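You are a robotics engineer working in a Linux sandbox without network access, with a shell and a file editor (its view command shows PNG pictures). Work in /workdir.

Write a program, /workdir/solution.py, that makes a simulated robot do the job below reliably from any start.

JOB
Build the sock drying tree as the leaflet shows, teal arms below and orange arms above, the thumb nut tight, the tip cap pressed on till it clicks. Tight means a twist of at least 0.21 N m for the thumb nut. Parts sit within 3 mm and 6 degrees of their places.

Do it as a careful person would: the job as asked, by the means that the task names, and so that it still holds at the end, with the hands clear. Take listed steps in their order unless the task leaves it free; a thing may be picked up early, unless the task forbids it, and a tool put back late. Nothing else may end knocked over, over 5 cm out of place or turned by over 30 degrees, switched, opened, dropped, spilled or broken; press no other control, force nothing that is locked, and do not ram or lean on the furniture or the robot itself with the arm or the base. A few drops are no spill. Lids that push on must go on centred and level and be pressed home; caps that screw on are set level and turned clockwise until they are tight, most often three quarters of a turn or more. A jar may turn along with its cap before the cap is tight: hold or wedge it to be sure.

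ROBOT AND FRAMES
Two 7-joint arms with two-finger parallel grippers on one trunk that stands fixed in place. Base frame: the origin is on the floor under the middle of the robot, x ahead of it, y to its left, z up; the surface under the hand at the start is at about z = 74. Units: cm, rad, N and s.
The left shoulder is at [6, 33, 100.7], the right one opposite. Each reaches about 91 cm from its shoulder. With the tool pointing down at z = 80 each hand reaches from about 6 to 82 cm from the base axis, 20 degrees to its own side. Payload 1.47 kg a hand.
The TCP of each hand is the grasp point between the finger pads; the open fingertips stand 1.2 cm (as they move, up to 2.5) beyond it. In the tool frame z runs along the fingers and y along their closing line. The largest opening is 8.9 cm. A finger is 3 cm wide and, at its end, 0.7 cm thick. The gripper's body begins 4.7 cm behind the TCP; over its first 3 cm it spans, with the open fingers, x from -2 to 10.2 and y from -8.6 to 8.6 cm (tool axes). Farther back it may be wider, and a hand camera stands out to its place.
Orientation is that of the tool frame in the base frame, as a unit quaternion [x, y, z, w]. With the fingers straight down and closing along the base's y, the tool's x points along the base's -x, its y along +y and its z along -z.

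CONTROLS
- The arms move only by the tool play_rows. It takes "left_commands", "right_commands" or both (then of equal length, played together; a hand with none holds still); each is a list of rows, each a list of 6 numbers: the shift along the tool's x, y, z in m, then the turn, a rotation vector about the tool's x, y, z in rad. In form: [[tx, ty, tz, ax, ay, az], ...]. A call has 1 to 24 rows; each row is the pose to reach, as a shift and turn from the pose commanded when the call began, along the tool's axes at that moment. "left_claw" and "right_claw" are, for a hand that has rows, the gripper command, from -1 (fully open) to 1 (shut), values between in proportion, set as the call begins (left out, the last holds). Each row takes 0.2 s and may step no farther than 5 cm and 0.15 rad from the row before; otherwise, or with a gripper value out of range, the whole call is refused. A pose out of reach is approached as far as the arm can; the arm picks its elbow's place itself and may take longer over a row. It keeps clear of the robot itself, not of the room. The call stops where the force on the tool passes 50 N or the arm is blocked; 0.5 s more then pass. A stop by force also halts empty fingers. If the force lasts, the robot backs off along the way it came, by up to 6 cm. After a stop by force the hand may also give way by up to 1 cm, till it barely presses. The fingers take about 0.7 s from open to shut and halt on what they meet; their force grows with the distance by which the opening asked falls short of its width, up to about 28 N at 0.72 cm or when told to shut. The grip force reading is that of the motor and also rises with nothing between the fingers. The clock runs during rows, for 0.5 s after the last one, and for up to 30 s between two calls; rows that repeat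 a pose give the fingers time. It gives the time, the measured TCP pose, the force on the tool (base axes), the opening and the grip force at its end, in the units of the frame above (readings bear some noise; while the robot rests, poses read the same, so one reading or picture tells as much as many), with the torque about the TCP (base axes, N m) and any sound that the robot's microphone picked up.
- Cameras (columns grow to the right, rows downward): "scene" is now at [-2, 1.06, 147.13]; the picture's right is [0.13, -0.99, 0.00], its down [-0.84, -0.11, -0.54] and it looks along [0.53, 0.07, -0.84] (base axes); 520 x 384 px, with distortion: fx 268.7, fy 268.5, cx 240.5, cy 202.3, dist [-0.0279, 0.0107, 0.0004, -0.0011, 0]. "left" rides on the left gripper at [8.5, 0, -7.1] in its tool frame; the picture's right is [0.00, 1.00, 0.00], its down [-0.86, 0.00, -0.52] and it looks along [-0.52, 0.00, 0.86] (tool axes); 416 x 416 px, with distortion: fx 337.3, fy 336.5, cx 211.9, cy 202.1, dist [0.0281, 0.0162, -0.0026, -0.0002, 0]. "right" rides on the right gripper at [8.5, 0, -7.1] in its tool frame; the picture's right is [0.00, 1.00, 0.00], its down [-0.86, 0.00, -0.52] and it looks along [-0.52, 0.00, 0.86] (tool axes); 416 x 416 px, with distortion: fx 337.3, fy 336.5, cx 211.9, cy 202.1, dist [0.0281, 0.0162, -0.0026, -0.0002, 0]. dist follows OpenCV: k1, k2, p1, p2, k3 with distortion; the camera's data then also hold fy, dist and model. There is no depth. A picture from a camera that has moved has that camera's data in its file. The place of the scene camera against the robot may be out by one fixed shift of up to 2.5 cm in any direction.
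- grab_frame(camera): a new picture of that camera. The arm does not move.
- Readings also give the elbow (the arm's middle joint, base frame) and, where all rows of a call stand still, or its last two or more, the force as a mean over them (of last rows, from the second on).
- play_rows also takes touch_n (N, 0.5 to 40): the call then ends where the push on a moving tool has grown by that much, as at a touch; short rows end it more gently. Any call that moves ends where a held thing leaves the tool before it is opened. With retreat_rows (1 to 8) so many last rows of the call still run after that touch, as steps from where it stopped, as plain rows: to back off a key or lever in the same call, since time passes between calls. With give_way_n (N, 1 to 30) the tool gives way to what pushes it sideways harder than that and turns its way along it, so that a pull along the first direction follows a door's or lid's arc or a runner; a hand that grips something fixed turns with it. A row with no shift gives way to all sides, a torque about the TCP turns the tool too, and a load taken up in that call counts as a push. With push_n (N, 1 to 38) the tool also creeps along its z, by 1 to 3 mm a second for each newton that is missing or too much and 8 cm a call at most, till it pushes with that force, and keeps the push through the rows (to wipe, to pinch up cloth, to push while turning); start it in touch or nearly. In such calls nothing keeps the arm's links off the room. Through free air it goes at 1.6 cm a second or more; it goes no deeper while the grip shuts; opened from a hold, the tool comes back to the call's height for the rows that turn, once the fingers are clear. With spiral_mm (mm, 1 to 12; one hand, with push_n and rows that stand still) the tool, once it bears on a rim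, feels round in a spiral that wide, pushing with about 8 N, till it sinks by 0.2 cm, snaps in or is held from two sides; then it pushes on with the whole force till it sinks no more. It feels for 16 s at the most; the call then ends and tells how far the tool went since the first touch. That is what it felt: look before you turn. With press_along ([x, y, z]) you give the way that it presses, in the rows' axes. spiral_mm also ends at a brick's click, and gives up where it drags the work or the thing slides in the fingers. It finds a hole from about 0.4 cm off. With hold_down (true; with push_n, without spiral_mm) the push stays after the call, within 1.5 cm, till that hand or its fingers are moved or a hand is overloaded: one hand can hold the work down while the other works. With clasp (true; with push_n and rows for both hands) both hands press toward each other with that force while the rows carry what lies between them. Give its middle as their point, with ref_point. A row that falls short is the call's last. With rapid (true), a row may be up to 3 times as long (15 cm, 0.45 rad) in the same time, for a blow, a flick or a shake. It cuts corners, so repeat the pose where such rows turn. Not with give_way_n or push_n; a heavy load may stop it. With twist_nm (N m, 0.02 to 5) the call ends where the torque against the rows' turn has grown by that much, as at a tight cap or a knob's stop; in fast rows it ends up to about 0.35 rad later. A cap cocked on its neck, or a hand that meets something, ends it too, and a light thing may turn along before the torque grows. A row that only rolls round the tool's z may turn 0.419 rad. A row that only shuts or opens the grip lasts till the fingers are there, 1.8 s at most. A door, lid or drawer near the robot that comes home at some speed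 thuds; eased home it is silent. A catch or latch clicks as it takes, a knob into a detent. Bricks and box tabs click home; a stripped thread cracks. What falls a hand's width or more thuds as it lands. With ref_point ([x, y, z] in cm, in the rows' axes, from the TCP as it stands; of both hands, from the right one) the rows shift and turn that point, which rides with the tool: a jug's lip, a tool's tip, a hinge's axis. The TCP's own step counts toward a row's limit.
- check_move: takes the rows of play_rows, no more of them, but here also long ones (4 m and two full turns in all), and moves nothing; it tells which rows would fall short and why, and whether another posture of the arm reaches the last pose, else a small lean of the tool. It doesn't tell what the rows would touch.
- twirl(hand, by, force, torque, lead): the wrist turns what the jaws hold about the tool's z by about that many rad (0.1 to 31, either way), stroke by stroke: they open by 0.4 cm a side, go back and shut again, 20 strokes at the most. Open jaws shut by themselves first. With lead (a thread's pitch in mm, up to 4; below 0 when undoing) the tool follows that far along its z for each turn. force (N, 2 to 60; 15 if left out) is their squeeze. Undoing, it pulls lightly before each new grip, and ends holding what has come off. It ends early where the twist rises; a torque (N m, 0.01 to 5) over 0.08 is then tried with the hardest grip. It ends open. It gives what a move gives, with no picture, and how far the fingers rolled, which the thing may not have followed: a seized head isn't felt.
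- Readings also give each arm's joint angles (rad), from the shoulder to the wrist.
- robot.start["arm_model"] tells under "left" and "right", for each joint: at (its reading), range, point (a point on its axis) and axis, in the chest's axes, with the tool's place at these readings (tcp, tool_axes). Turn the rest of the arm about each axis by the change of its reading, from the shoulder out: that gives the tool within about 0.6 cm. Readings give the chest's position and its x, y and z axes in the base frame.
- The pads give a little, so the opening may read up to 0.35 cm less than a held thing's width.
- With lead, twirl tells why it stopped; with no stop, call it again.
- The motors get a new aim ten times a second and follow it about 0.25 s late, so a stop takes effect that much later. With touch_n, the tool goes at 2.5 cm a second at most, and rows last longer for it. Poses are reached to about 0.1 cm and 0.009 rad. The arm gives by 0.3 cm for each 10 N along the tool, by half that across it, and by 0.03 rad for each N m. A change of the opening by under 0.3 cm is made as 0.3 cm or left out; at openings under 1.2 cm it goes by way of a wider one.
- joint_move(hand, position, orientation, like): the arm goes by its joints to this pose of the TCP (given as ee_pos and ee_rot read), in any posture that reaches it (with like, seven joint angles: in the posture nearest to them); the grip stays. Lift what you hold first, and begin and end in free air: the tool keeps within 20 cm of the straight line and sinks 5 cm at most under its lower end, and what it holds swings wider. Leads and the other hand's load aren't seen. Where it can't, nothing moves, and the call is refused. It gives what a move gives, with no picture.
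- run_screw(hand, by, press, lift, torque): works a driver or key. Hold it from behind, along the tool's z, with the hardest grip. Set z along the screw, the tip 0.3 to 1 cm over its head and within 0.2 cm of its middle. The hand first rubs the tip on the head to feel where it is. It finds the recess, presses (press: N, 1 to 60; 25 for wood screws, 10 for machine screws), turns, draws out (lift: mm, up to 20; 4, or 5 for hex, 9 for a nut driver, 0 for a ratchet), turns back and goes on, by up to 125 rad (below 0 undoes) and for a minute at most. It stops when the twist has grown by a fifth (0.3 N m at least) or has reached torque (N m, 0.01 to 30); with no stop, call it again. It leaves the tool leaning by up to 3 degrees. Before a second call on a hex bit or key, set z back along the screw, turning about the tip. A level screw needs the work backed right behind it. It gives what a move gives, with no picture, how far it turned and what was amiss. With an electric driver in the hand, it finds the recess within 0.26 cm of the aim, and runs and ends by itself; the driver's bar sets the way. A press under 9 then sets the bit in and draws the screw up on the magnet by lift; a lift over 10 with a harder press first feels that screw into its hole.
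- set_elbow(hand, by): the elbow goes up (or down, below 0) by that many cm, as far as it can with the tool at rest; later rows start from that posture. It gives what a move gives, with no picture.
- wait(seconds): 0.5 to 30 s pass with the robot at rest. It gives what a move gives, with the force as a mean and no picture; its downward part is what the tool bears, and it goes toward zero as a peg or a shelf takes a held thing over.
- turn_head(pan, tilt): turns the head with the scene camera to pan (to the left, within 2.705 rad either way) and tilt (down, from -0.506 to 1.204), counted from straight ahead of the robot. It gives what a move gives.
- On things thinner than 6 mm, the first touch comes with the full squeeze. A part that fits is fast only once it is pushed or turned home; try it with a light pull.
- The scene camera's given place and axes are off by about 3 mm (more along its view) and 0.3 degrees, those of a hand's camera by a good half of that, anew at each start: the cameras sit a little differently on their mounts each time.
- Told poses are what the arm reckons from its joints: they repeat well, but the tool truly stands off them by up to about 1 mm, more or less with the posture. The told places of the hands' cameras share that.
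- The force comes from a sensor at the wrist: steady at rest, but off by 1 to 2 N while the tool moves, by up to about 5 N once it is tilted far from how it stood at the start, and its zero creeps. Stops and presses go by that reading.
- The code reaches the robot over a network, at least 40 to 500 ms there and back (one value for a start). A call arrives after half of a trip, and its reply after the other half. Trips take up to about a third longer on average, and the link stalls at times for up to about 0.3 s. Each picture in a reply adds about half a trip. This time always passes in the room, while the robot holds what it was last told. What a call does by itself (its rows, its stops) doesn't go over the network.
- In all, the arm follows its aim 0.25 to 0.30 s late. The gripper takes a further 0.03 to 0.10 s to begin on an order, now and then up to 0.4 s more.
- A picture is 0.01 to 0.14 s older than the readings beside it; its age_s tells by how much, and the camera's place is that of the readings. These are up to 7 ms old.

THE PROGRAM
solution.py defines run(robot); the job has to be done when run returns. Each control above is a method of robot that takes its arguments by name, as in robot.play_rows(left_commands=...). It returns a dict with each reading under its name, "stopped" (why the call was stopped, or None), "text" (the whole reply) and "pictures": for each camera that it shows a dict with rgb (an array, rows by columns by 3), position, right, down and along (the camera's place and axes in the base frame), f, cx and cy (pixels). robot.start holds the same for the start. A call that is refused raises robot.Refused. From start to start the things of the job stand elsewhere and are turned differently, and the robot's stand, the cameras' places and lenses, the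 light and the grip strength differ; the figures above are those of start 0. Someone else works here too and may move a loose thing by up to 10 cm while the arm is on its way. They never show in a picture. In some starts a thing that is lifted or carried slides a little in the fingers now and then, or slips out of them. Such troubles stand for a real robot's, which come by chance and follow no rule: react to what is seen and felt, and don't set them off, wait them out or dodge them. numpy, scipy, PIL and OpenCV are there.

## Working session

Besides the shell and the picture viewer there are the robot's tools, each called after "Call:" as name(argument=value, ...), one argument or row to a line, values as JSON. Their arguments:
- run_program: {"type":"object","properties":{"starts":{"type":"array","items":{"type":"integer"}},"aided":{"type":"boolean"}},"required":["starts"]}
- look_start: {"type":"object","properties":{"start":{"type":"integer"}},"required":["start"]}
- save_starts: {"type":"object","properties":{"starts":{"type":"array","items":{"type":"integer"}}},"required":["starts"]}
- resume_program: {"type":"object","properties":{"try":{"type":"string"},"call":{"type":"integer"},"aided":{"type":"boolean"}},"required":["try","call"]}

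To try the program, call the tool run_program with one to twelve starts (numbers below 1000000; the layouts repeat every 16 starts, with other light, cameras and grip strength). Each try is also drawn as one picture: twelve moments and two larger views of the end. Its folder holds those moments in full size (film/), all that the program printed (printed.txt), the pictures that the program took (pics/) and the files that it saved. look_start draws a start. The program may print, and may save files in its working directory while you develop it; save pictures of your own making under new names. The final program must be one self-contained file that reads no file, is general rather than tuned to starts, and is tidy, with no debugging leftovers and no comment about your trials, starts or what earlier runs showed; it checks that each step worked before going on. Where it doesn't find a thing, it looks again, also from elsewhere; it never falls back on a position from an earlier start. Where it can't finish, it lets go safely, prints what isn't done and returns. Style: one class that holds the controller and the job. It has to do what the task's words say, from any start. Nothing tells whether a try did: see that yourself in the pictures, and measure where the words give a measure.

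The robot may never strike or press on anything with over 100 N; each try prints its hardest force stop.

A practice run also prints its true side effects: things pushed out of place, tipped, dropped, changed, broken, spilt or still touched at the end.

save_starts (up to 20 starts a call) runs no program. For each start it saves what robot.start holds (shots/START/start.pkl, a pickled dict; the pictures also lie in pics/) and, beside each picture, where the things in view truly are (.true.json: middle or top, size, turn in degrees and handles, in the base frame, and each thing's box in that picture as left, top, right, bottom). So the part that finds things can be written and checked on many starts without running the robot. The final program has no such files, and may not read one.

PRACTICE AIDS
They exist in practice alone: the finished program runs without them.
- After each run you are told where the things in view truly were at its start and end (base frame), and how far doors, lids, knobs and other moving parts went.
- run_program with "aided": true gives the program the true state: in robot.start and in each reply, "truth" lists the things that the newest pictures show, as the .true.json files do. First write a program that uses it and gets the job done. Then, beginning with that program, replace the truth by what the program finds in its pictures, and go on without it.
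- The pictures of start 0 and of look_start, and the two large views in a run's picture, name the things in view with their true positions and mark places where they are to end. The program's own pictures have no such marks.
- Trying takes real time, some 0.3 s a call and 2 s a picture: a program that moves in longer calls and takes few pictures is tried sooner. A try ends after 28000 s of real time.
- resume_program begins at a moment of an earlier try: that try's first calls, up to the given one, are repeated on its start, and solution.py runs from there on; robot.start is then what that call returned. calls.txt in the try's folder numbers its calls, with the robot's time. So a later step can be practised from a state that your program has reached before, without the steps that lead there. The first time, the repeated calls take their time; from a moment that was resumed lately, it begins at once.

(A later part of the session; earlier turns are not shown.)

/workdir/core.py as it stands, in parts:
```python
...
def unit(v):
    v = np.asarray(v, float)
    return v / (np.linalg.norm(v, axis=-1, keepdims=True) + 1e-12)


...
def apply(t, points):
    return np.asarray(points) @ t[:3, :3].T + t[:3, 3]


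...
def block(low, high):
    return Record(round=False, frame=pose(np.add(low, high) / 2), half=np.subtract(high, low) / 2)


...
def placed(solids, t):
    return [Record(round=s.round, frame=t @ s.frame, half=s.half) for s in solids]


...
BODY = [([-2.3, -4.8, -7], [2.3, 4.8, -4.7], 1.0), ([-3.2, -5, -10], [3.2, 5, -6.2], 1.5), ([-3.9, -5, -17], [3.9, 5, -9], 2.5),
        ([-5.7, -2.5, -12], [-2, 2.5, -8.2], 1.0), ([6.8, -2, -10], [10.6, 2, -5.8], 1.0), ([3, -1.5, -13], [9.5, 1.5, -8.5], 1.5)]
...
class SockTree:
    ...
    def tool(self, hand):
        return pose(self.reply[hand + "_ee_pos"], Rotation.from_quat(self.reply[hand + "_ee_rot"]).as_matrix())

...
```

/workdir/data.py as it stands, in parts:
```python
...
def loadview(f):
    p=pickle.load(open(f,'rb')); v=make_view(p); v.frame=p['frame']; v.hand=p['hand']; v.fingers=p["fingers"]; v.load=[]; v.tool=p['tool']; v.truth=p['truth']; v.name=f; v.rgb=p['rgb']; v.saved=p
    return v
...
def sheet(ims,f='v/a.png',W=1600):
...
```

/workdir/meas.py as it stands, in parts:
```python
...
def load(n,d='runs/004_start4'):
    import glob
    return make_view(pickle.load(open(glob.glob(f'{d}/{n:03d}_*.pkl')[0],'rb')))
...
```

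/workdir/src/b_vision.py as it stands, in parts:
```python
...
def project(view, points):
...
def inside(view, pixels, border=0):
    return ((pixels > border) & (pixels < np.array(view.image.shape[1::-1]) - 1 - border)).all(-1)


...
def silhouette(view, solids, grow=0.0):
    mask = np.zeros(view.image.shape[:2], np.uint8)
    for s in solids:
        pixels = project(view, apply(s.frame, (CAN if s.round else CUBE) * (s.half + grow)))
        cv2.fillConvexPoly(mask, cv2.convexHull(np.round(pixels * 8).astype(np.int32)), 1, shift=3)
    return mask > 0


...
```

Call:
run_program(
  starts=[64,66,67,68,69,73,78,79,70,71,72,74],
  aided=true,
)

```text
start 64: the program ran to its end; ended at 1518 s after 762 calls; force stops 0; side effects: none; picture: runs/033_start64/film.png
truly, at the start (base frame, cm): long spacer middle [50.8, 15.0, 78.9], turned -136.0 degrees; teal hub middle [53.6, 40.8, 76.0], turned 71.0 degrees; teal clip arm middle [31.3, 30.1, 77.3], turned -108.0 degrees; teal clip arm middle [36.8, 28.3, 77.5], turned 90.0 degrees; teal clip arm middle [43.7, 43.4, 76.6], turned 117.0 degrees; teal clip arm middle [45.8, 28.3, 77.5], turned 90.0 degrees; lock disc middle [54.3, 27.7, 76.3], turned -90.0 degrees; short spacer middle [57.1, 2.9, 77.7], turned -9.0 degrees; orange hub middle [57.5, -37.8, 75.5], turned 155.0 degrees; orange clip arm middle [32.3, -20.3, 77.5], turned -90.0 degrees; orange clip arm middle [36.5, -16.7, 77.4], turned -75.0 degrees; orange clip arm middle [38.7, -32.5, 76.9], turned -148.0 degrees; orange clip arm middle [43.0, -23.4, 77.2], turned -113.0 degrees; lock disc middle [54.3, -21.3, 76.3], turned -90.0 degrees; thumb nut middle [32.1, 17.7, 75.9], turned 95.0 degrees; yellow tip cap middle [32.2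, 8.2, 76.2], turned 22.0 degrees
truly, at the end (base frame, cm): long spacer middle [44.9, 3.3, 81.9], turned -23.0 degrees; teal hub middle [44.8, 3.3, 86.5], turned 180.0 degrees; teal clip arm middle [36.7, 3.3, 86.4], turned -180.0 degrees; teal clip arm middle [44.8, 11.3, 86.5], turned 90.0 degrees; teal clip arm middle [44.8, -4.8, 86.4], turned -90.0 degrees; teal clip arm middle [52.9, 3.2, 86.4], turned -1.0 degrees; lock disc middle [44.8, 3.3, 96.6], turned 171.0 degrees; short spacer middle [44.9, 3.2, 91.3], turned 126.0 degrees; orange hub middle [44.8, 3.2, 94.6], turned 0.0 degrees; orange clip arm middle [49.4, -1.4, 94.5], turned -45.0 degrees; orange clip arm middle [40.2, -1.4, 94.5], turned -135.0 degrees; orange clip arm middle [49.5, 7.8, 94.5], turned 45.0 degrees; orange clip arm middle [40.3, 8.0, 94.5], turned 133.0 degrees; lock disc middle [44.9, 3.3, 88.5], turned 69.0 degrees; thumb nut middle [44.8, 3.3, 97.6], turned -136.0 degrees; yellow tip cap middle [44.8, 3.3, 99.7], turned -70.0 degrees
The tree is built.
 real 2512 cpu 199 twist 0.33

start 66: the program ran to its end; ended at 1460 s after 765 calls; force stops 0; side effects: none; picture: runs/033_start66/film.png
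truly, at the start (base frame, cm): long spacer middle [56.6, 21.6, 78.9], turned 131.0 degrees; teal hub middle [55.2, 46.3, 76.0], turned 123.0 degrees; teal clip arm middle [37.3, 33.3, 77.5], turned 90.0 degrees; teal clip arm middle [41.8, 33.3, 77.5], turned 90.0 degrees; teal clip arm middle [46.3, 33.3, 77.5], turned 90.0 degrees; teal clip arm middle [42.5, 45.6, 76.9], turned -139.0 degrees; lock disc middle [59.3, 32.7, 76.3], turned -90.0 degrees; short spacer middle [60.7, -4.8, 77.7], turned -117.0 degrees; orange hub middle [51.3, -27.2, 76.0], turned 87.0 degrees; orange clip arm middle [37.3, -15.3, 77.5], turned -90.0 degrees; orange clip arm middle [49.3, -14.0, 77.4], turned -94.0 degrees; orange clip arm middle [61.5, -34.0, 75.7], turned -6.0 degrees; orange clip arm middle [35.2, -24.3, 76.8], turned 161.0 degrees; lock disc middle [59.3, -16.3, 76.3], turned -90.0 degrees; thumb nut middle [37.9, 4.8, 75.9], turned -145.0 degrees; yellow tip cap middle [48.6, -6.7, 76.2], turned -168.0 degrees
truly, at the end (base frame, cm): long spacer middle [49.7, 8.2, 81.9], turned 60.0 degrees; teal hub middle [49.7, 8.2, 86.5], turned 180.0 degrees; teal clip arm middle [49.8, 0.1, 86.4], turned -90.0 degrees; teal clip arm middle [49.7, 16.3, 86.4], turned 90.0 degrees; teal clip arm middle [57.8, 8.2, 86.4], turned 0.0 degrees; teal clip arm middle [41.7, 8.2, 86.4], turned 180.0 degrees; lock disc middle [49.7, 8.1, 88.5], turned 16.0 degrees; short spacer middle [49.8, 8.2, 91.3], turned 27.0 degrees; orange hub middle [49.7, 8.2, 94.6], turned -89.0 degrees; orange clip arm middle [45.1, 3.5, 94.5], turned -134.0 degrees; orange clip arm middle [54.5, 3.7, 94.5], turned -43.0 degrees; orange clip arm middle [54.3, 12.9, 94.5], turned 46.0 degrees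; orange clip arm middle [45.0, 12.8, 94.5], turned 135.0 degrees; lock disc middle [49.7, 8.2, 96.6], turned -110.0 degrees; thumb nut middle [49.7, 8.2, 97.6], turned 18.0 degrees; yellow tip cap middle [49.7, 8.2, 99.7], turned -167.0 degrees
   slow travel True 9 [ 40. -42. 112.]
The tree is built.
 real 2618 cpu 173 twist 0.29

start 67: the program ran to its end; ended at 1127 s after 666 calls; force stops 0; side effects: none; picture: runs/033_start67/film.png
truly, at the start (base frame, cm): long spacer middle [61.1, 5.4, 77.7], turned -167.0 degrees; teal hub middle [35.3, 45.1, 76.0], turned 27.0 degrees; teal clip arm middle [32.3, 33.3, 77.5], turned 90.0 degrees; teal clip arm middle [36.8, 33.3, 77.5], turned 90.0 degrees; teal clip arm middle [51.5, 48.0, 76.6], turned 107.0 degrees; teal clip arm middle [45.8, 33.3, 77.5], turned 90.0 degrees; lock disc middle [54.3, 32.7, 76.3], turned -90.0 degrees; short spacer middle [51.8, -7.3, 77.7], turned 126.0 degrees; orange hub middle [54.0, -29.1, 76.0], turned -111.0 degrees; orange clip arm middle [35.0, -26.2, 76.9], turned 41.0 degrees; orange clip arm middle [34.1, -18.6, 76.9], turned -177.0 degrees; orange clip arm middle [47.1, -22.3, 76.9], turned 0.0 degrees; orange clip arm middle [45.8, -15.3, 77.5], turned -90.0 degrees; lock disc middle [54.3, -16.3, 76.3], turned -90.0 degrees; thumb nut middle [42.8, -3.3, 75.9], turned 171.0 degrees; yellow tip cap middle [30.9, 13.0, 76.2], turned 49.0 degrees
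truly, at the end (base frame, cm): long spacer middle [44.5, 9.7, 81.9], turned 59.0 degrees; teal hub middle [34.9, 46.6, 76.0], turned 27.0 degrees; teal clip arm middle [31.9, 34.7, 77.5], turned 90.0 degrees; teal clip arm middle [36.4, 34.7, 77.5], turned 90.0 degrees; teal clip arm middle [51.1, 49.5, 76.6], turned 107.0 degrees; teal clip arm middle [45.4, 34.7, 77.5], turned 90.0 degrees; lock disc middle [53.9, 34.2, 76.3], turned -90.0 degrees; short spacer middle [51.5, -5.8, 77.7], turned 126.0 degrees; orange hub middle [53.8, -27.6, 76.0], turned -111.0 degrees; orange clip arm middle [33.2, -23.1, 75.7], turned 40.0 degrees; orange clip arm middle [33.8, -17.2, 76.9], turned -177.0 degrees; orange clip arm middle [46.8, -19.8, 76.9], turned 0.0 degrees; orange clip arm middle [45.6, -13.9, 77.5], turned -90.0 degrees; lock disc middle [54.1, -14.8, 76.3], turned -90.0 degrees; thumb nut middle [42.5, -1.8, 75.9], turned 171.0 degrees; yellow tip cap middle [30.6, 14.4, 76.2], turned 49.0 degrees
 1852/310 come near at=[40 -42 112]
   slow travel True 22 [ 40. -42. 112.]
Not done: long spacer, teal hub, teal arm, teal arm, teal arm, teal arm, lock disc, short spacer, orange hub, orange arm, orange arm, orange arm, orange arm, lock disc, thumb nut, tip cap, tightening the thumb nut
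^^^^^^
  File "solution.py", line 2023, in add
    p=SockTree.add(s,name); show(s,p); print(f'== {len(s.fitted())} t={s.reply["t"]} calls={s.robot.k}')
  File "solution.py", line 1930, in add
    raise RuntimeError(f"the {name} could not be fitted")
RuntimeError: the long spacer could not be fitted
 real 1860 cpu 310 twist 0.00

start 68: the program ran to its end; ended at 1532 s after 800 calls; force stops 0; side effects: none; picture: runs/033_start68/film.png
truly, at the start (base frame, cm): long spacer middle [66.2, -7.1, 77.7], turned -31.0 degrees; teal hub middle [47.1, 37.5, 75.9], turned -82.0 degrees; teal clip arm middle [37.3, 23.3, 77.5], turned 90.0 degrees; teal clip arm middle [41.8, 23.3, 77.5], turned 90.0 degrees; teal clip arm middle [46.3, 23.3, 77.5], turned 90.0 degrees; teal clip arm middle [50.8, 23.3, 77.5], turned 90.0 degrees; lock disc middle [59.3, 22.7, 76.3], turned -90.0 degrees; short spacer middle [66.9, 0.4, 76.5], turned -127.0 degrees; orange hub middle [55.8, -36.2, 76.0], turned -149.0 degrees; orange clip arm middle [37.3, -25.3, 77.5], turned -90.0 degrees; orange clip arm middle [41.8, -25.3, 77.5], turned -90.0 degrees; orange clip arm middle [46.3, -25.3, 77.5], turned -90.0 degrees; orange clip arm middle [50.8, -25.3, 77.5], turned -90.0 degrees; lock disc middle [59.3, -26.3, 76.3], turned -90.0 degrees; thumb nut middle [35.2, -3.5, 75.9], turned -6.0 degrees; yellow tip cap middle [35.0, 5.0, 76.2], turned 171.0 degrees
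truly, at the end (base frame, cm): long spacer middle [49.9, -1.8, 81.9], turned 106.0 degrees; teal hub middle [49.8, -1.8, 86.5], turned 179.0 degrees; teal clip arm middle [41.7, -1.7, 86.5], turned 179.0 degrees; teal clip arm middle [49.9, 6.3, 86.4], turned 89.0 degrees; teal clip arm middle [49.7, -9.9, 86.4], turned -91.0 degrees; teal clip arm middle [57.9, -1.9, 86.4], turned -1.0 degrees; lock disc middle [49.9, -1.8, 88.5], turned 0.0 degrees; short spacer middle [49.8, -1.7, 91.3], turned 76.0 degrees; orange hub middle [49.8, -1.8, 94.6], turned 0.0 degrees; orange clip arm middle [45.2, 2.9, 94.5], turned 135.0 degrees; orange clip arm middle [45.2, -6.4, 94.5], turned -135.0 degrees; orange clip arm middle [54.5, -6.4, 94.5], turned -45.0 degrees; orange clip arm middle [54.5, 2.9, 94.5], turned 45.0 degrees; lock disc middle [49.9, -1.8, 96.6], turned -8.0 degrees; thumb nut middle [49.8, -1.8, 97.6], turned 81.0 degrees; yellow tip cap middle [49.8, -1.8, 99.7], turned -114.0 degrees
The tree is built.
 real 2668 cpu 192 twist 0.28

start 69: the program ran to its end; ended at 1432 s after 772 calls; force stops 0; side effects: none; picture: runs/033_start69/film.png
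truly, at the start (base frame, cm): long spacer middle [62.4, 14.0, 78.9], turned -177.0 degrees; teal hub middle [60.6, 36.2, 76.0], turned 23.0 degrees; teal clip arm middle [37.3, 23.3, 77.5], turned 90.0 degrees; teal clip arm middle [47.8, 39.0, 76.6], turned 72.0 degrees; teal clip arm middle [46.3, 23.3, 77.5], turned 90.0 degrees; teal clip arm middle [50.8, 23.3, 77.5], turned 90.0 degrees; lock disc middle [59.3, 22.7, 76.3], turned -90.0 degrees; short spacer middle [68.7, 4.9, 75.4], turned 96.0 degrees; orange hub middle [60.5, -43.5, 75.4], turned 175.0 degrees; orange clip arm middle [37.3, -25.3, 77.5], turned -90.0 degrees; orange clip arm middle [46.7, -36.2, 76.9], turned -87.0 degrees; orange clip arm middle [46.7, -21.2, 77.2], turned -74.0 degrees; orange clip arm middle [52.0, -31.2, 77.4], turned -75.0 degrees; lock disc middle [59.3, -26.3, 76.3], turned -90.0 degrees; thumb nut middle [35.5, 7.3, 75.9], turned 17.0 degrees; yellow tip cap middle [37.3, -6.6, 76.2], turned 69.0 degrees
truly, at the end (base frame, cm): long spacer middle [49.7, -1.9, 81.9], turned -78.0 degrees; teal hub middle [49.8, -1.8, 86.5], turned 90.0 degrees; teal clip arm middle [49.8, 6.2, 86.4], turned 90.0 degrees; teal clip arm middle [41.7, -1.8, 86.4], turned 180.0 degrees; teal clip arm middle [49.7, -9.9, 86.4], turned -90.0 degrees; teal clip arm middle [57.9, -1.9, 86.4], turned 0.0 degrees; lock disc middle [49.8, -1.8, 88.5], turned -2.0 degrees; short spacer middle [49.8, -1.8, 91.3], turned -66.0 degrees; orange hub middle [49.8, -1.8, 94.6], turned 0.0 degrees; orange clip arm middle [45.1, 2.8, 94.5], turned 135.0 degrees; orange clip arm middle [54.4, -6.5, 94.5], turned -45.0 degrees; orange clip arm middle [45.1, -6.5, 94.5], turned -135.0 degrees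; orange clip arm middle [54.4, 2.9, 94.5], turned 45.0 degrees; lock disc middle [49.8, -1.8, 96.6], turned -9.0 degrees; thumb nut middle [49.8, -1.8, 97.6], turned -51.0 degrees; yellow tip cap middle [49.8, -1.8, 99.7], turned -7.0 degrees
The tree is built.
 real 2494 cpu 189 twist 0.29

start 73: the program ran to its end; ended at 1340 s after 707 calls; force stops 0; side effects: none; picture: runs/033_start73/film.png
truly, at the start (base frame, cm): long spacer middle [67.3, -9.2, 77.7], turned 179.0 degrees; teal hub middle [59.5, 40.4, 76.0], turned -5.0 degrees; teal clip arm middle [37.8, 28.3, 77.5], turned 111.0 degrees; teal clip arm middle [47.6, 41.1, 76.9], turned 148.0 degrees; teal clip arm middle [65.4, 43.8, 75.7], turned 90.0 degrees; teal clip arm middle [50.8, 28.3, 77.5], turned 90.0 degrees; lock disc middle [59.3, 27.7, 76.3], turned -90.0 degrees; short spacer middle [62.9, 11.9, 77.7], turned -99.0 degrees; orange hub middle [61.4, -28.5, 76.0], turned 8.0 degrees; orange clip arm middle [37.3, -20.3, 77.5], turned -90.0 degrees; orange clip arm middle [41.8, -20.3, 77.5], turned -90.0 degrees; orange clip arm middle [48.6, -28.0, 76.9], turned 170.0 degrees; orange clip arm middle [60.9, -39.7, 75.7], turned 5.0 degrees; lock disc middle [59.3, -21.3, 76.3], turned -90.0 degrees; thumb nut middle [35.6, -1.1, 75.9], turned 120.0 degrees; yellow tip cap middle [40.7, -11.1, 76.2], turned -76.0 degrees
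truly, at the end (base frame, cm): long spacer middle [49.8, 3.2, 81.9], turned -27.0 degrees; teal hub middle [49.8, 3.2, 86.5], turned 0.0 degrees; teal clip arm middle [49.8, -4.8, 86.4], turned -90.0 degrees; teal clip arm middle [49.8, 11.3, 86.4], turned 90.0 degrees; teal clip arm middle [41.7, 3.2, 86.5], turned -180.0 degrees; teal clip arm middle [57.9, 3.3, 86.4], turned 0.0 degrees; lock disc middle [49.8, 3.2, 88.5], turned -13.0 degrees; short spacer middle [49.8, 3.3, 91.3], turned 17.0 degrees; orange hub middle [49.8, 3.2, 94.6], turned 180.0 degrees; orange clip arm middle [54.4, -1.5, 94.5], turned -45.0 degrees; orange clip arm middle [45.1, -1.4, 94.5], turned -136.0 degrees; orange clip arm middle [45.1, 7.9, 94.5], turned 135.0 degrees; orange clip arm middle [54.4, 7.9, 94.5], turned 45.0 degrees; lock disc middle [49.8, 3.2, 96.6], turned -25.0 degrees; thumb nut middle [49.8, 3.2, 97.6], turned -140.0 degrees; yellow tip cap middle [49.8, 3.2, 99.7], turned -73.0 degrees
The tree is built.
 real 2318 cpu 152 twist 0.30

start 78: the program ran to its end; ended at 1550 s after 741 calls; force stops 0; side effects: none; picture: runs/033_start78/film.png
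truly, at the start (base frame, cm): long spacer middle [60.7, 11.2, 77.7], turned 154.0 degrees; teal hub middle [46.8, 49.3, 75.5], turned 173.0 degrees; teal clip arm middle [32.3, 33.3, 77.5], turned 90.0 degrees; teal clip arm middle [36.8, 33.3, 77.5], turned 90.0 degrees; teal clip arm middle [44.4, 37.1, 77.3], turned 133.0 degrees; teal clip arm middle [59.6, 49.7, 75.7], turned 97.0 degrees; lock disc middle [54.3, 32.7, 76.3], turned -90.0 degrees; short spacer middle [61.2, 3.5, 76.5], turned -137.0 degrees; orange hub middle [58.3, -30.1, 76.0], turned 70.0 degrees; orange clip arm middle [46.2, -31.6, 75.7], turned -13.0 degrees; orange clip arm middle [36.8, -15.3, 77.5], turned -90.0 degrees; orange clip arm middle [61.9, -13.5, 75.7], turned -94.0 degrees; orange clip arm middle [45.1, -16.6, 77.5], turned 80.0 degrees; lock disc middle [54.3, -16.3, 76.3], turned -90.0 degrees; thumb nut middle [35.6, 22.7, 75.9], turned 8.0 degrees; yellow tip cap middle [39.0, -3.5, 76.2], turned 37.0 degrees
truly, at the end (base frame, cm): long spacer middle [44.8, 8.3, 81.9], turned -84.0 degrees; teal hub middle [44.8, 8.3, 86.5], turned -90.0 degrees; teal clip arm middle [44.9, 16.3, 86.4], turned 90.0 degrees; teal clip arm middle [52.8, 8.2, 86.4], turned 0.0 degrees; teal clip arm middle [44.7, 0.2, 86.4], turned -90.0 degrees; teal clip arm middle [36.7, 8.3, 86.4], turned 180.0 degrees; lock disc middle [44.8, 8.3, 88.5], turned 17.0 degrees; short spacer middle [44.8, 8.3, 91.3], turned 180.0 degrees; orange hub middle [44.8, 8.2, 94.6], turned -180.0 degrees; orange clip arm middle [40.1, 12.9, 94.5], turned 135.0 degrees; orange clip arm middle [49.4, 3.6, 94.5], turned -45.0 degrees; orange clip arm middle [49.4, 12.9, 94.5], turned 45.0 degrees; orange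 clip arm middle [40.1, 3.6, 94.5], turned -135.0 degrees; lock disc middle [44.8, 8.2, 96.6], turned -116.0 degrees; thumb nut middle [44.8, 8.3, 97.6], turned -82.0 degrees; yellow tip cap middle [44.8, 8.3, 99.7], turned 79.0 degrees
The tree is built.
 real 2493 cpu 182 twist 0.32

start 79: the program ran to its end; ended at 1469 s after 750 calls; force stops 0; side effects: none; picture: runs/033_start79/film.png
truly, at the start (base frame, cm): long spacer middle [59.3, 26.9, 77.7], turned 41.0 degrees; teal hub middle [53.2, 31.3, 76.0], turned 0.0 degrees; teal clip arm middle [27.3, 23.3, 77.5], turned 90.0 degrees; teal clip arm middle [31.1, 32.3, 76.9], turned 5.0 degrees; teal clip arm middle [36.3, 23.3, 77.5], turned 90.0 degrees; teal clip arm middle [40.8, 23.3, 77.5], turned 90.0 degrees; lock disc middle [49.3, 22.7, 76.3], turned -90.0 degrees; short spacer middle [51.1, 1.0, 77.7], turned -177.0 degrees; orange hub middle [57.5, -33.5, 74.8], turned -97.0 degrees; orange clip arm middle [27.3, -25.3, 77.5], turned -90.0 degrees; orange clip arm middle [40.2, -34.6, 76.9], turned -167.0 degrees; orange clip arm middle [47.1, -42.6, 75.7], turned -11.0 degrees; orange clip arm middle [40.8, -25.3, 77.5], turned -90.0 degrees; lock disc middle [49.3, -26.3, 76.3], turned -90.0 degrees; thumb nut middle [37.5, -16.6, 75.9], turned 23.0 degrees; yellow tip cap middle [24.9, 3.8, 76.2], turned -94.0 degrees
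truly, at the end (base frame, cm): long spacer middle [39.8, -1.8, 81.9], turned 125.0 degrees; teal hub middle [39.8, -1.8, 86.5], turned 90.0 degrees; teal clip arm middle [31.7, -1.8, 86.5], turned -180.0 degrees; teal clip arm middle [39.8, -9.9, 86.4], turned -90.0 degrees; teal clip arm middle [39.8, 6.3, 86.4], turned 90.0 degrees; teal clip arm middle [47.8, -1.9, 86.4], turned -1.0 degrees; lock disc middle [39.8, -1.7, 96.6], turned -175.0 degrees; short spacer middle [39.8, -1.7, 91.3], turned 139.0 degrees; orange hub middle [39.8, -1.8, 94.6], turned 1.0 degrees; orange clip arm middle [44.4, -6.5, 94.5], turned -45.0 degrees; orange clip arm middle [35.1, -6.4, 94.5], turned -135.0 degrees; orange clip arm middle [35.2, 2.9, 94.5], turned 134.0 degrees; orange clip arm middle [44.4, 2.9, 94.5], turned 45.0 degrees; lock disc middle [39.9, -1.8, 88.5], turned 74.0 degrees; thumb nut middle [39.8, -1.8, 97.6], turned 94.0 degrees; yellow tip cap middle [39.8, -1.8, 99.7], turned -94.0 degrees
The tree is built.
 real 2499 cpu 246 twist 0.29

start 70: the program ran to its end; ended at 1623 s after 762 calls; force stops 0; side effects: none; picture: runs/033_start70/film.png
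truly, at the start (base frame, cm): long spacer middle [53.4, 20.9, 78.9], turned 151.0 degrees; teal hub middle [49.6, 40.0, 76.0], turned -93.0 degrees; teal clip arm middle [26.7, 34.0, 77.6], turned -80.0 degrees; teal clip arm middle [37.7, 37.8, 76.9], turned -179.0 degrees; teal clip arm middle [36.3, 28.3, 77.5], turned 90.0 degrees; teal clip arm middle [40.8, 28.3, 77.5], turned 90.0 degrees; lock disc middle [49.3, 27.7, 76.3], turned -90.0 degrees; short spacer middle [58.2, 0.3, 75.4], turned 96.0 degrees; orange hub middle [54.8, -35.6, 75.7], turned -124.0 degrees; orange clip arm middle [27.3, -20.4, 77.5], turned -90.0 degrees; orange clip arm middle [31.8, -20.4, 77.5], turned -90.0 degrees; orange clip arm middle [27.6, -31.1, 76.9], turned -150.0 degrees; orange clip arm middle [44.6, -18.5, 76.9], turned -90.0 degrees; lock disc middle [49.3, -21.3, 76.3], turned -90.0 degrees; thumb nut middle [26.8, 8.4, 75.9], turned 153.0 degrees; yellow tip cap middle [21.5, 22.2, 75.0], turned -107.0 degrees
truly, at the end (base frame, cm): long spacer middle [39.9, 3.2, 81.9], turned -106.0 degrees; teal hub middle [39.8, 3.2, 86.5], turned 0.0 degrees; teal clip arm middle [31.7, 3.3, 86.4], turned 180.0 degrees; teal clip arm middle [39.7, -4.8, 86.4], turned -91.0 degrees; teal clip arm middle [39.8, 11.3, 86.4], turned 90.0 degrees; teal clip arm middle [47.9, 3.2, 86.5], turned -1.0 degrees; lock disc middle [39.9, 3.3, 96.5], turned 169.0 degrees; short spacer middle [39.8, 3.2, 91.3], turned -93.0 degrees; orange hub middle [39.8, 3.2, 94.6], turned -90.0 degrees; orange clip arm middle [35.3, 8.0, 94.5], turned 133.0 degrees; orange clip arm middle [44.4, -1.5, 94.5], turned -46.0 degrees; orange clip arm middle [44.5, 7.8, 94.5], turned 44.0 degrees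; orange clip arm middle [35.1, -1.4, 94.5], turned -135.0 degrees; lock disc middle [39.9, 3.2, 88.5], turned -18.0 degrees; thumb nut middle [39.8, 3.2, 97.5], turned 8.0 degrees; yellow tip cap middle [39.8, 3.2, 99.7], turned 114.0 degrees
The tree is built.
 real 2760 cpu 218 twist 0.31

start 71: the program ran to its end; ended at 1558 s after 793 calls; force stops 0; side effects: none; picture: runs/033_start71/film.png
truly, at the start (base frame, cm): long spacer middle [60.6, 29.0, 77.7], turned -81.0 degrees; teal hub middle [50.5, 49.5, 75.5], turned 93.0 degrees; teal clip arm middle [62.1, 44.0, 75.1], turned 48.0 degrees; teal clip arm middle [36.8, 33.3, 77.5], turned 90.0 degrees; teal clip arm middle [41.3, 33.3, 77.5], turned 90.0 degrees; teal clip arm middle [45.8, 33.3, 77.5], turned 90.0 degrees; lock disc middle [54.3, 32.7, 76.3], turned -90.0 degrees; short spacer middle [58.2, 5.3, 77.7], turned -159.0 degrees; orange hub middle [61.1, -32.6, 74.8], turned -77.0 degrees; orange clip arm middle [36.7, -17.3, 77.5], turned 70.0 degrees; orange clip arm middle [44.4, -28.8, 76.9], turned 74.0 degrees; orange clip arm middle [60.9, -13.5, 75.7], turned -101.0 degrees; orange clip arm middle [57.4, -25.9, 76.9], turned 180.0 degrees; lock disc middle [54.3, -16.3, 76.3], turned -90.0 degrees; thumb nut middle [28.0, 34.0, 75.5], turned 132.0 degrees; yellow tip cap middle [30.3, 8.9, 76.2], turned -51.0 degrees
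truly, at the end (base frame, cm): long spacer middle [44.8, 8.1, 81.9], turned 16.0 degrees; teal hub middle [44.8, 8.2, 86.5], turned -180.0 degrees; teal clip arm middle [52.8, 8.2, 86.5], turned 0.0 degrees; teal clip arm middle [36.7, 8.2, 86.4], turned 180.0 degrees; teal clip arm middle [44.6, 0.1, 86.4], turned -91.0 degrees; teal clip arm middle [44.7, 16.3, 86.4], turned 90.0 degrees; lock disc middle [44.9, 8.2, 96.6], turned -104.0 degrees; short spacer middle [44.8, 8.1, 91.3], turned 119.0 degrees; orange hub middle [44.8, 8.2, 94.6], turned 90.0 degrees; orange clip arm middle [49.4, 3.5, 94.5], turned -45.0 degrees; orange clip arm middle [49.5, 12.7, 94.5], turned 43.0 degrees; orange clip arm middle [40.1, 3.5, 94.5], turned -135.0 degrees; orange clip arm middle [40.1, 12.8, 94.5], turned 135.0 degrees; lock disc middle [44.7, 8.2, 88.5], turned -1.0 degrees; thumb nut middle [44.8, 8.2, 97.6], turned 5.0 degrees; yellow tip cap middle [44.8, 8.2, 99.7], turned -126.0 degrees
The tree is built.
 real 2468 cpu 224 twist 0.28

start 72: the program ran to its end; ended at 1481 s after 760 calls; force stops 0; side effects: none; picture: runs/033_start72/film.png
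truly, at the start (base frame, cm): long spacer middle [56.0, 19.1, 77.7], turned 140.0 degrees; teal hub middle [49.3, 36.7, 76.0], turned -90.0 degrees; teal clip arm middle [55.8, 30.2, 75.7], turned -102.0 degrees; teal clip arm middle [31.8, 28.3, 77.5], turned 90.0 degrees; teal clip arm middle [37.5, 47.1, 74.5], turned -169.0 degrees; teal clip arm middle [53.6, 45.0, 75.7], turned -162.0 degrees; lock disc middle [49.3, 27.7, 76.3], turned -90.0 degrees; short spacer middle [57.1, -6.4, 75.4], turned 97.0 degrees; orange hub middle [56.2, -33.4, 75.5], turned 119.0 degrees; orange clip arm middle [27.1, -21.5, 77.5], turned 89.0 degrees; orange clip arm middle [31.8, -20.4, 77.5], turned -90.0 degrees; orange clip arm middle [38.7, -33.3, 76.9], turned 157.0 degrees; orange clip arm middle [35.2, -21.8, 77.5], turned 77.0 degrees; lock disc middle [49.3, -21.3, 76.3], turned -90.0 degrees; thumb nut middle [30.3, 18.6, 75.9], turned -17.0 degrees; yellow tip cap middle [24.2, -11.8, 76.2], turned -123.0 degrees
truly, at the end (base frame, cm): long spacer middle [39.9, 3.2, 81.9], turned -126.0 degrees; teal hub middle [39.8, 3.2, 86.5], turned -90.0 degrees; teal clip arm middle [47.9, 3.2, 86.4], turned 0.0 degrees; teal clip arm middle [39.8, 11.2, 86.4], turned 90.0 degrees; teal clip arm middle [39.8, -4.9, 86.4], turned -90.0 degrees; teal clip arm middle [31.7, 3.1, 86.4], turned -180.0 degrees; lock disc middle [39.9, 3.2, 88.5], turned 0.0 degrees; short spacer middle [39.8, 3.1, 91.3], turned -8.0 degrees; orange hub middle [39.8, 3.2, 94.6], turned -180.0 degrees; orange clip arm middle [35.1, 7.8, 94.5], turned 135.0 degrees; orange clip arm middle [35.2, -1.5, 94.5], turned -135.0 degrees; orange clip arm middle [44.4, 7.8, 94.5], turned 45.0 degrees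; orange clip arm middle [44.5, -1.5, 94.5], turned -45.0 degrees; lock disc middle [39.9, 3.2, 96.6], turned -115.0 degrees; thumb nut middle [39.8, 3.2, 97.6], turned 128.0 degrees; yellow tip cap middle [39.8, 3.2, 99.7], turned -107.0 degrees
The tree is built.
 real 2546 cpu 231 twist 0.30

start 74: the program ran to its end; ended at 1457 s after 780 calls; force stops 0; side effects: none; picture: runs/033_start74/film.png
truly, at the start (base frame, cm): long spacer middle [55.4, 20.9, 77.7], turned 79.0 degrees; teal hub middle [38.8, 41.3, 76.0], turned 80.0 degrees; teal clip arm middle [27.3, 28.3, 77.5], turned 90.0 degrees; teal clip arm middle [31.8, 28.3, 77.5], turned 90.0 degrees; teal clip arm middle [52.2, 39.3, 76.9], turned 99.0 degrees; teal clip arm middle [40.8, 28.3, 77.5], turned 90.0 degrees; lock disc middle [49.3, 27.7, 76.3], turned -90.0 degrees; short spacer middle [57.0, -2.0, 75.4], turned 88.0 degrees; orange hub middle [45.0, -37.5, 75.6], turned 171.0 degrees; orange clip arm middle [36.5, -19.8, 77.5], turned -96.0 degrees; orange clip arm middle [56.5, -28.8, 75.7], turned -106.0 degrees; orange clip arm middle [36.0, -35.3, 76.8], turned -130.0 degrees; orange clip arm middle [27.3, -21.2, 77.5], turned 93.0 degrees; lock disc middle [49.3, -21.3, 76.3], turned -90.0 degrees; thumb nut middle [23.0, 0.0, 75.4], turned 146.0 degrees; yellow tip cap middle [28.4, 10.5, 76.2], turned -122.0 degrees
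truly, at the end (base frame, cm): long spacer middle [39.8, 3.2, 81.9], turned 172.0 degrees; teal hub middle [39.8, 3.2, 86.5], turned 90.0 degrees; teal clip arm middle [31.7, 3.2, 86.4], turned 180.0 degrees; teal clip arm middle [39.7, 11.3, 86.4], turned 90.0 degrees; teal clip arm middle [39.7, -4.9, 86.4], turned -90.0 degrees; teal clip arm middle [47.8, 3.2, 86.4], turned 0.0 degrees; lock disc middle [39.7, 3.2, 88.5], turned -2.0 degrees; short spacer middle [39.9, 3.2, 91.3], turned 88.0 degrees; orange hub middle [39.8, 3.2, 94.6], turned 0.0 degrees; orange clip arm middle [44.5, 7.8, 94.5], turned 45.0 degrees; orange clip arm middle [35.1, -1.5, 94.5], turned -135.0 degrees; orange clip arm middle [44.4, -1.5, 94.5], turned -45.0 degrees; orange clip arm middle [35.1, 7.8, 94.5], turned 135.0 degrees; lock disc middle [39.9, 3.2, 96.6], turned -115.0 degrees; thumb nut middle [39.8, 3.2, 97.6], turned 40.0 degrees; yellow tip cap middle [39.8, 3.2, 99.7], turned 177.0 degrees
The tree is built.
 real 2372 cpu 226 twist 0.29
```

```bash
cd /workdir; head -70 runs/033_start67/log.txt | cut -c1-190
```

```text
 430/52 pick name=long spacer hand=left at=[61.04 5.43 77.86] grasp=[0 0 4.03] tilt=0 cost=0.42
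   PLAY failed left 92 stopped in row 5 (left hand): the held thing left the tool; the commanded pose is now the measured one [58.68  6.61 93.81] gap 0.0
 448/52 dropped name=long spacer at=[58.68 6.61 93.81]
 458/53 moved name=long spacer by=[5.46 -0.71 -1.65]
 468/55 pick name=long spacer hand=left at=[63.81 5.8 75.57] grasp=[-1.28 0 2.75] tilt=90 cost=3.61
 490/56 grip views=1 match=0.96 count=80 change=[0.14 0.01 0.03 -0.15 0.22 -0]
 490/56 stand match=0.00 count=0 shift=[0 0 0]
 500/56 grip views=1 match=0.95 count=80 change=[0.11 0.01 0.03 -0.18 0.32 0]
 500/56 stand match=0.00 count=0 shift=[0 0 0]
 509/56 touch caught=4.15 depth=18.30 first=3.91
 557/56 spiral got=[0.08 0.01 -9.39] why=None
 584/56 sink got=[0.09 -0.01 -18.37] force=[0.8 0.4 3.3]
   PLAY failed left 128 short [43.01 13.07 88.8 ] gap 3.92
 600/56 stand match=0.60 count=146 shift=[0.15 0.18 0]
 601/57 confirm step=[0.01 0.07 0.89 -0.07 0.75 0] match=0.56 count=50 filled=1.03
   slow travel False 10 [44.65  3.09 94.19]
   slow travel False 12 [44.65  5.42 91.86]
   slow travel False 11 [44.65 -0.8  98.08]
   slow travel False 11 [46.81  3.57 94.19]
   slow travel False 11 [45.83  5.68 91.86]
   slow travel False 4 [48.46  0.04 98.08]
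   PLAY failed left 132 short [ 46.91  14.42 112.11] gap 8.88
 920/116 stand match=0.39 count=315 shift=[-0.11 0.34 -0.01]
 921/117 confirm step=[0 0.07 0 0.01 0.95 -0] match=0.34 count=127 filled=0.99
 925/117 stand match=0.22 count=299 shift=[-0.22 0.04 0]
 926/118 confirm step=[0.02 0.06 -0.05 0.02 0.79 -0] match=0.32 count=205 filled=0.95
   slow travel False 12 [ 54.24   1.82 100.96]
   slow travel False 12 [53.06  4.56 96.28]
   slow travel False 3 [ 57.89   4.46 100.96]
   slow travel False 13 [55.66  6.44 96.28]
   slow travel False 14 [ 49.82   0.97 100.96]
   slow travel False 12 [49.91  3.95 96.28]
   slow travel False 12 [ 49.68  -4.   108.76]
   slow travel True 3 [ 40.  42. 112.]
 1160/202 review name=orange arm filled=0.01 seen=38.97
 1161/202 review name=orange arm filled=0.17 seen=26.98
 1161/202 review name=orange arm filled=0.05 seen=54.24
 1161/202 review name=thumb nut filled=0.37 seen=72.29
 1161/202 review name=tip cap filled=0.32 seen=24.06
 1292/235 come near at=[36.11 -1.16 99.51]
   slow travel True 4 [36.11 -1.16 99.51]
   slow travel True 4 [ 40. -42. 112.]
Traceback (most recent call last):
  File "solution.py", line 2058, in run
    try: s.build()
         ~~~~~~~^^
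  File "solution.py", line 1955, in build
    self.add("long spacer")
    ~~~~~~~~^^^^^^^^^^^^^^^
  File "solution.py", line 2023, in add
    p=SockTree.add(s,name); show(s,p); print(f'== {len(s.fitted())} t={s.reply["t"]} calls={s.robot.k}')
  File "solution.py", line 1930, in add
    raise RuntimeError(f"the {name} could not be fitted")
RuntimeError: the long spacer could not be fitted

 1812/288 follow match=0.74 step=[-0.25 1.45 -0.07 -0.05 0.1 -1.63]
   long spacer [ 0.09  0.06 81.9 ] 59.0 180
```

View /workdir/runs/033_start67/film.png

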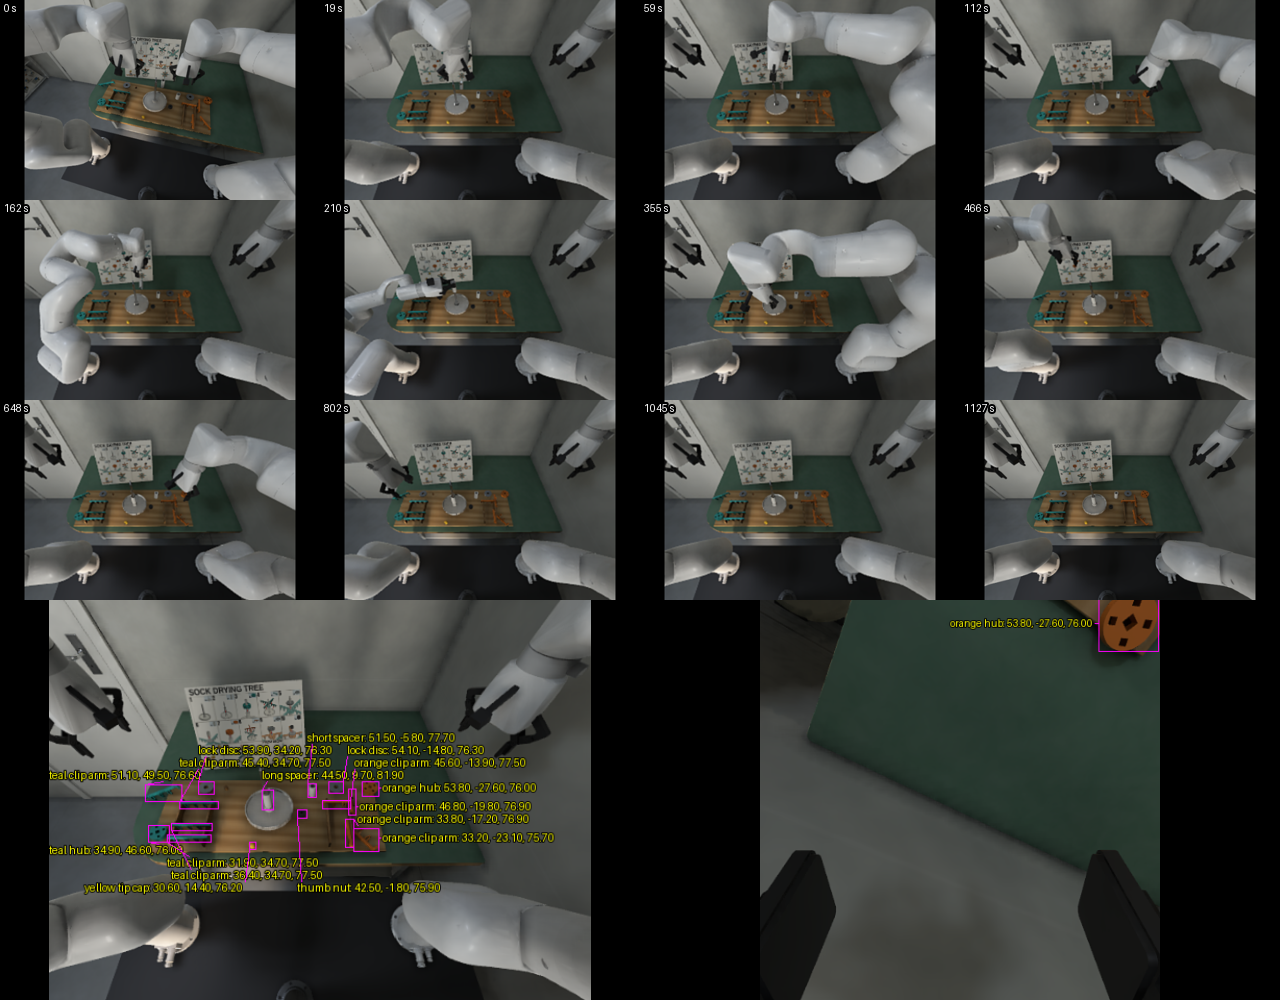

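```bash
cd /workdir; sed -n 108,140p runs/033_start67/calls.txt | tr '\n' ';'; ls runs/033_start67/film; cat > t45.py <<'E'
from data import *
import sys
ims=[]
for n in range(int(sys.argv[2]),int(sys.argv[3])):
    v=loadview(glob.glob(f'runs/{sys.argv[1]}/{n:03d}_*.pkl')[0]); print(n,v.hand,v.saved['t'],v.tool[:3,3],'z',v.tool[:3,2],'x',v.tool[:3,0],[(t['name'],t['centre']) for t in v.truth if sys.argv[4] in t['name']]); ims.append(v.rgb[::-1,::-1,::-1])
for f in sorted(glob.glob(f'runs/{sys.argv[1]}/film/*'))[int(sys.argv[5]):int(sys.argv[6])]: ims.append(cv2.imread(f))
sheet(ims,W=1700)
E
python3 t45.py 033_start67 29 35 spacer 4 7
```

```text
108 166.3 s check_move;109 169.1 s play_rows;110 169.3 s grab_frame;111 172.3 s play_rows;112 174.0 s play_rows;113 175.7 s play_rows;114 176.0 s check_move;115 181.0 s play_rows;116 184.3 s play_rows;117 184.5 s grab_frame;118 185.2 s check_move;119 190.4 s play_rows;120 191.5 s play_rows;121 191.6 s grab_frame;122 192.6 s play_rows;123 197.0 s play_rows;124 209.7 s play_rows;125 214.8 s play_rows;126 218.2 s play_rows;127 219.7 s play_rows;128 220.8 s play_rows;129 222.5 s play_rows;130 222.6 s grab_frame;131 252.8 s check_move;132 258.0 s play_rows;133 258.2 s check_move;134 261.5 s play_rows;135 261.6 s grab_frame;136 262.8 s check_move;137 265.0 s play_rows;138 265.2 s grab_frame;139 295.4 s check_move;140 299.9 s play_rows;00_0s.png
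01_19s.png
02_59s.png
03_112s.png
04_162s.png
05_210s.png
06_355s.png
07_466s.png
08_648s.png
09_802s.png
10_1045s.png
11_1127s.png
29 left 184.3 [ 43.38   8.17 108.89] z [1. 0. 0.] x [ 0. -0. -1.] [('long spacer', [44.8, 8.1, 106.2]), ('short spacer', [51.8, -7.3, 77.7])]
30 left 191.5 [ 44.34   9.54 108.85] z [ 0.26 -0.97  0.01] x [-0.   -0.01 -1.  ] [('long spacer', [44.7, 8.1, 106.1]), ('short spacer', [51.8, -7.3, 77.7])]
31 left 222.5 [43.06 13.08 88.8 ] z [ 0.25 -0.97  0.01] x [ 0.   -0.01 -1.  ] [('long spacer', [44.5, 9.6, 81.9]), ('short spacer', [51.6, -5.9, 77.7])]
32 left 261.5 [42.45  3.4  94.22] z [ 0.16  0.33 -0.93] x [-0.39 -0.84 -0.37] [('long spacer', [44.5, 9.7, 81.9]), ('short spacer', [51.5, -5.8, 77.7])]
33 left 265.0 [39.79  6.46 94.19] z [ 0.35  0.13 -0.93] x [-0.87 -0.32 -0.37] [('long spacer', [44.5, 9.7, 81.9]), ('short spacer', [51.5, -5.8, 77.7])]
34 left 299.9 [ 45.98  20.99 101.  ] z [ 0.06 -0.15 -0.99] x [-0.4   0.9  -0.16] [('long spacer', [44.5, 9.7, 81.9]), ('short spacer', [51.5, -5.8, 77.7])]
```

View /workdir/v/a.png

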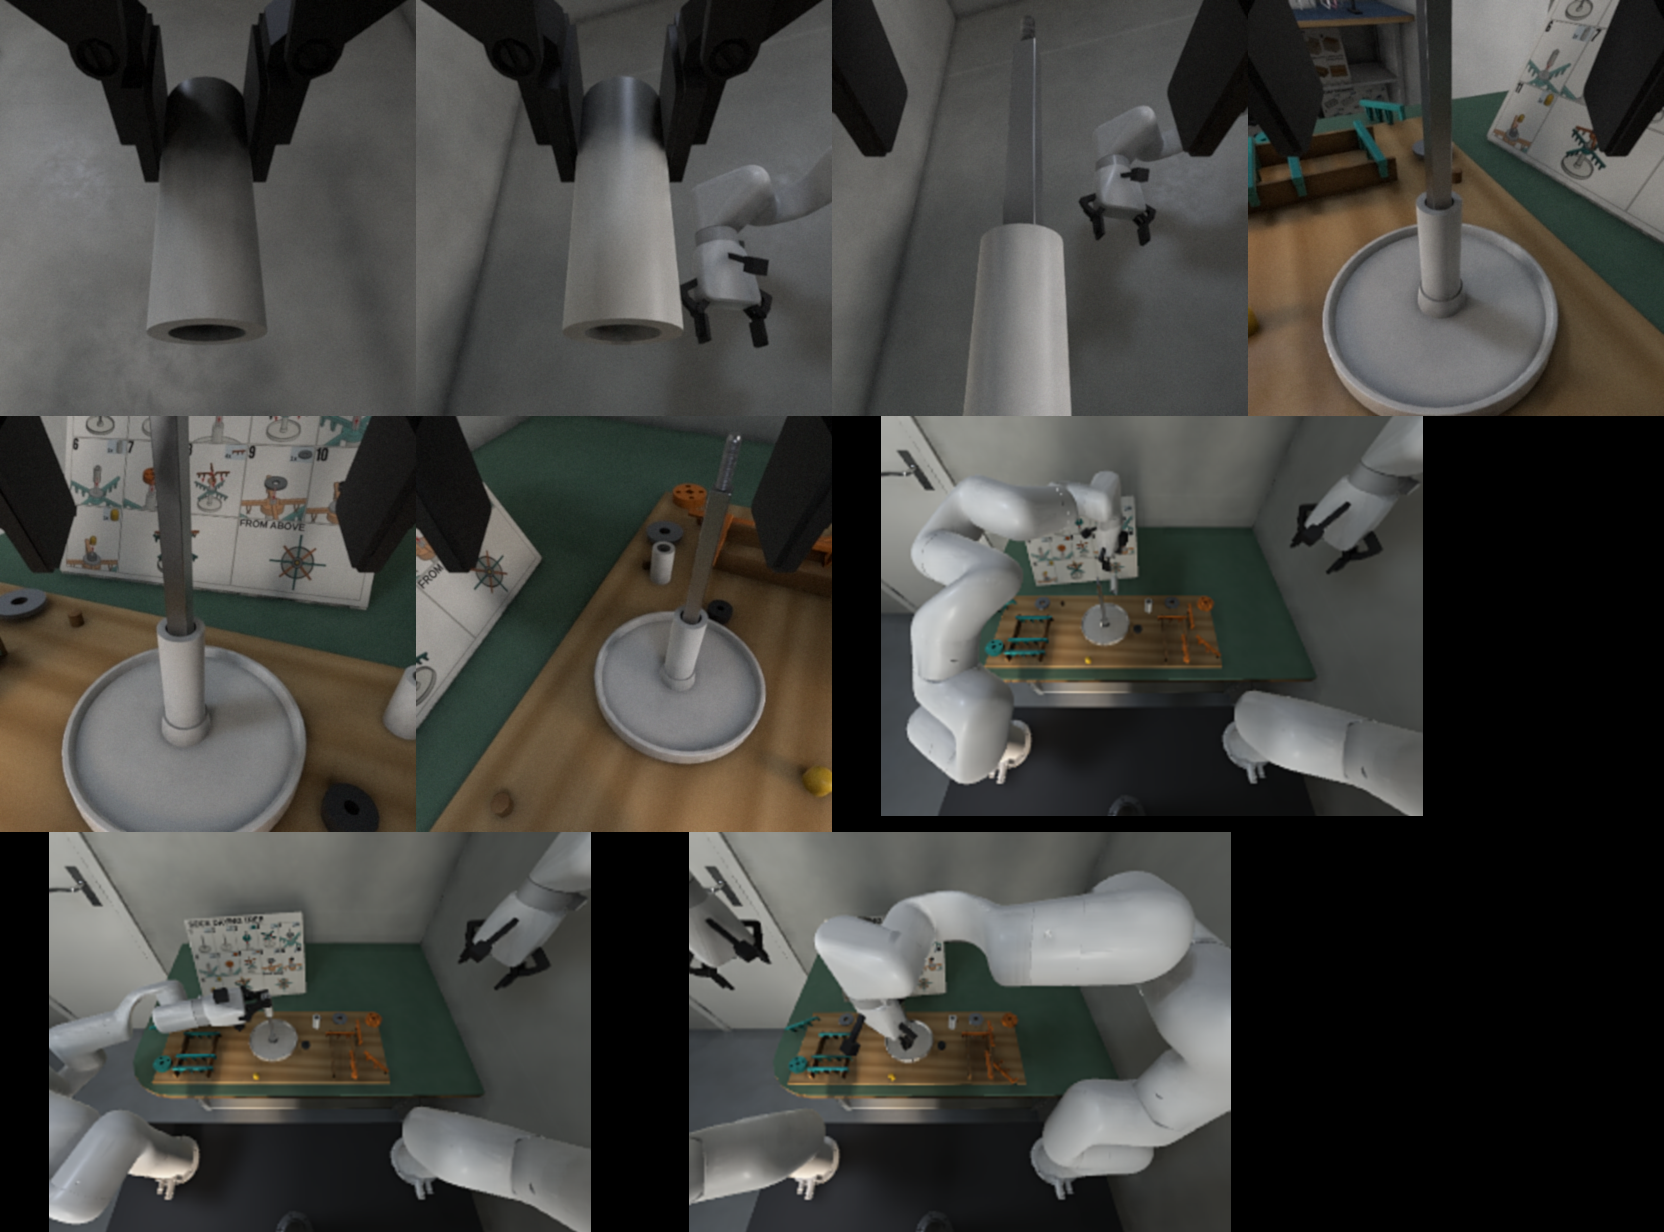

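```bash
cd /workdir; cat > t46.py <<'E'
from data import *
import sys
ims=[]
for d in sorted(glob.glob('runs/029_*')+glob.glob('runs/03[1-3]_*')):
    first={}; worst=(0,); prev=None
    for f in sorted(glob.glob(d+'/*.pkl')):
        p=pickle.load(open(f,'rb'))
        if p['hand'] is None: continue
        sp=[t for t in p['truth'] if 'long spacer' in t['name'] and abs(t['centre'][2]-81.9)<.15]
        discs=[t for t in p['truth'] if 'lock disc' in t['name'] and abs(t['centre'][2]-76.3)<.1]
        for t in discs: first.setdefault(t['centre'][1]>5,np.array(t['centre']))
        if sp and len(first)==2:
            c=(first[True]+first[False])/2-[9.45,0,0]; s=np.array(sp[0]['centre'])-c
            for t in discs:
                if np.linalg.norm(s[:2])>worst[0]: worst=(np.linalg.norm(s[:2]).round(2),f[5:],s[:2],(t['centre']-first[t['centre'][1]>5])[:2],t['centre'][1],t['yaw'])
        if prev and prev['held'] and prev['hand']!=p['hand'] and len(ims)<60:
            cam=apply(prev['tool'],[9,0,-8]); v=loadview(f); px=project(v,cam[None])[0]; side=abs(unit(cam-v.frame[:3,3])@prev['tool'][:3,1])
            if inside(v,px,40) and side>.8:
                im=np.ascontiguousarray((255*(v.rgb[...,::-1]/255)**.55).astype(np.uint8))
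                for s_ in placed([block(*b[:2]) for b in BODY[4:]],prev['tool']): cv2.drawContours(im,cv2.findContours(silhouette(v,[s_]).astype(np.uint8),0,1)[0],-1,(0,0,255),1)
                ims.append((side,im[::-1,::-1]))
        prev=p
    if worst[0]>.3: print(worst)
print(len(ims)); ims and sheet([i for _,i in sorted(ims,key=lambda x:-x[0])[:8]],W=1700)
E
python3 t46.py
```

```text
(np.float64(5.35), '031_start38/135_left.pkl', array([-3.05,  4.4 ]), array([0., 0.]), -21.3, -90.0)
(np.float64(1.54), '033_start67/179_right.pkl', array([-0.35,  1.5 ]), array([-0.2,  1.5]), -14.8, -90.0)
60
```

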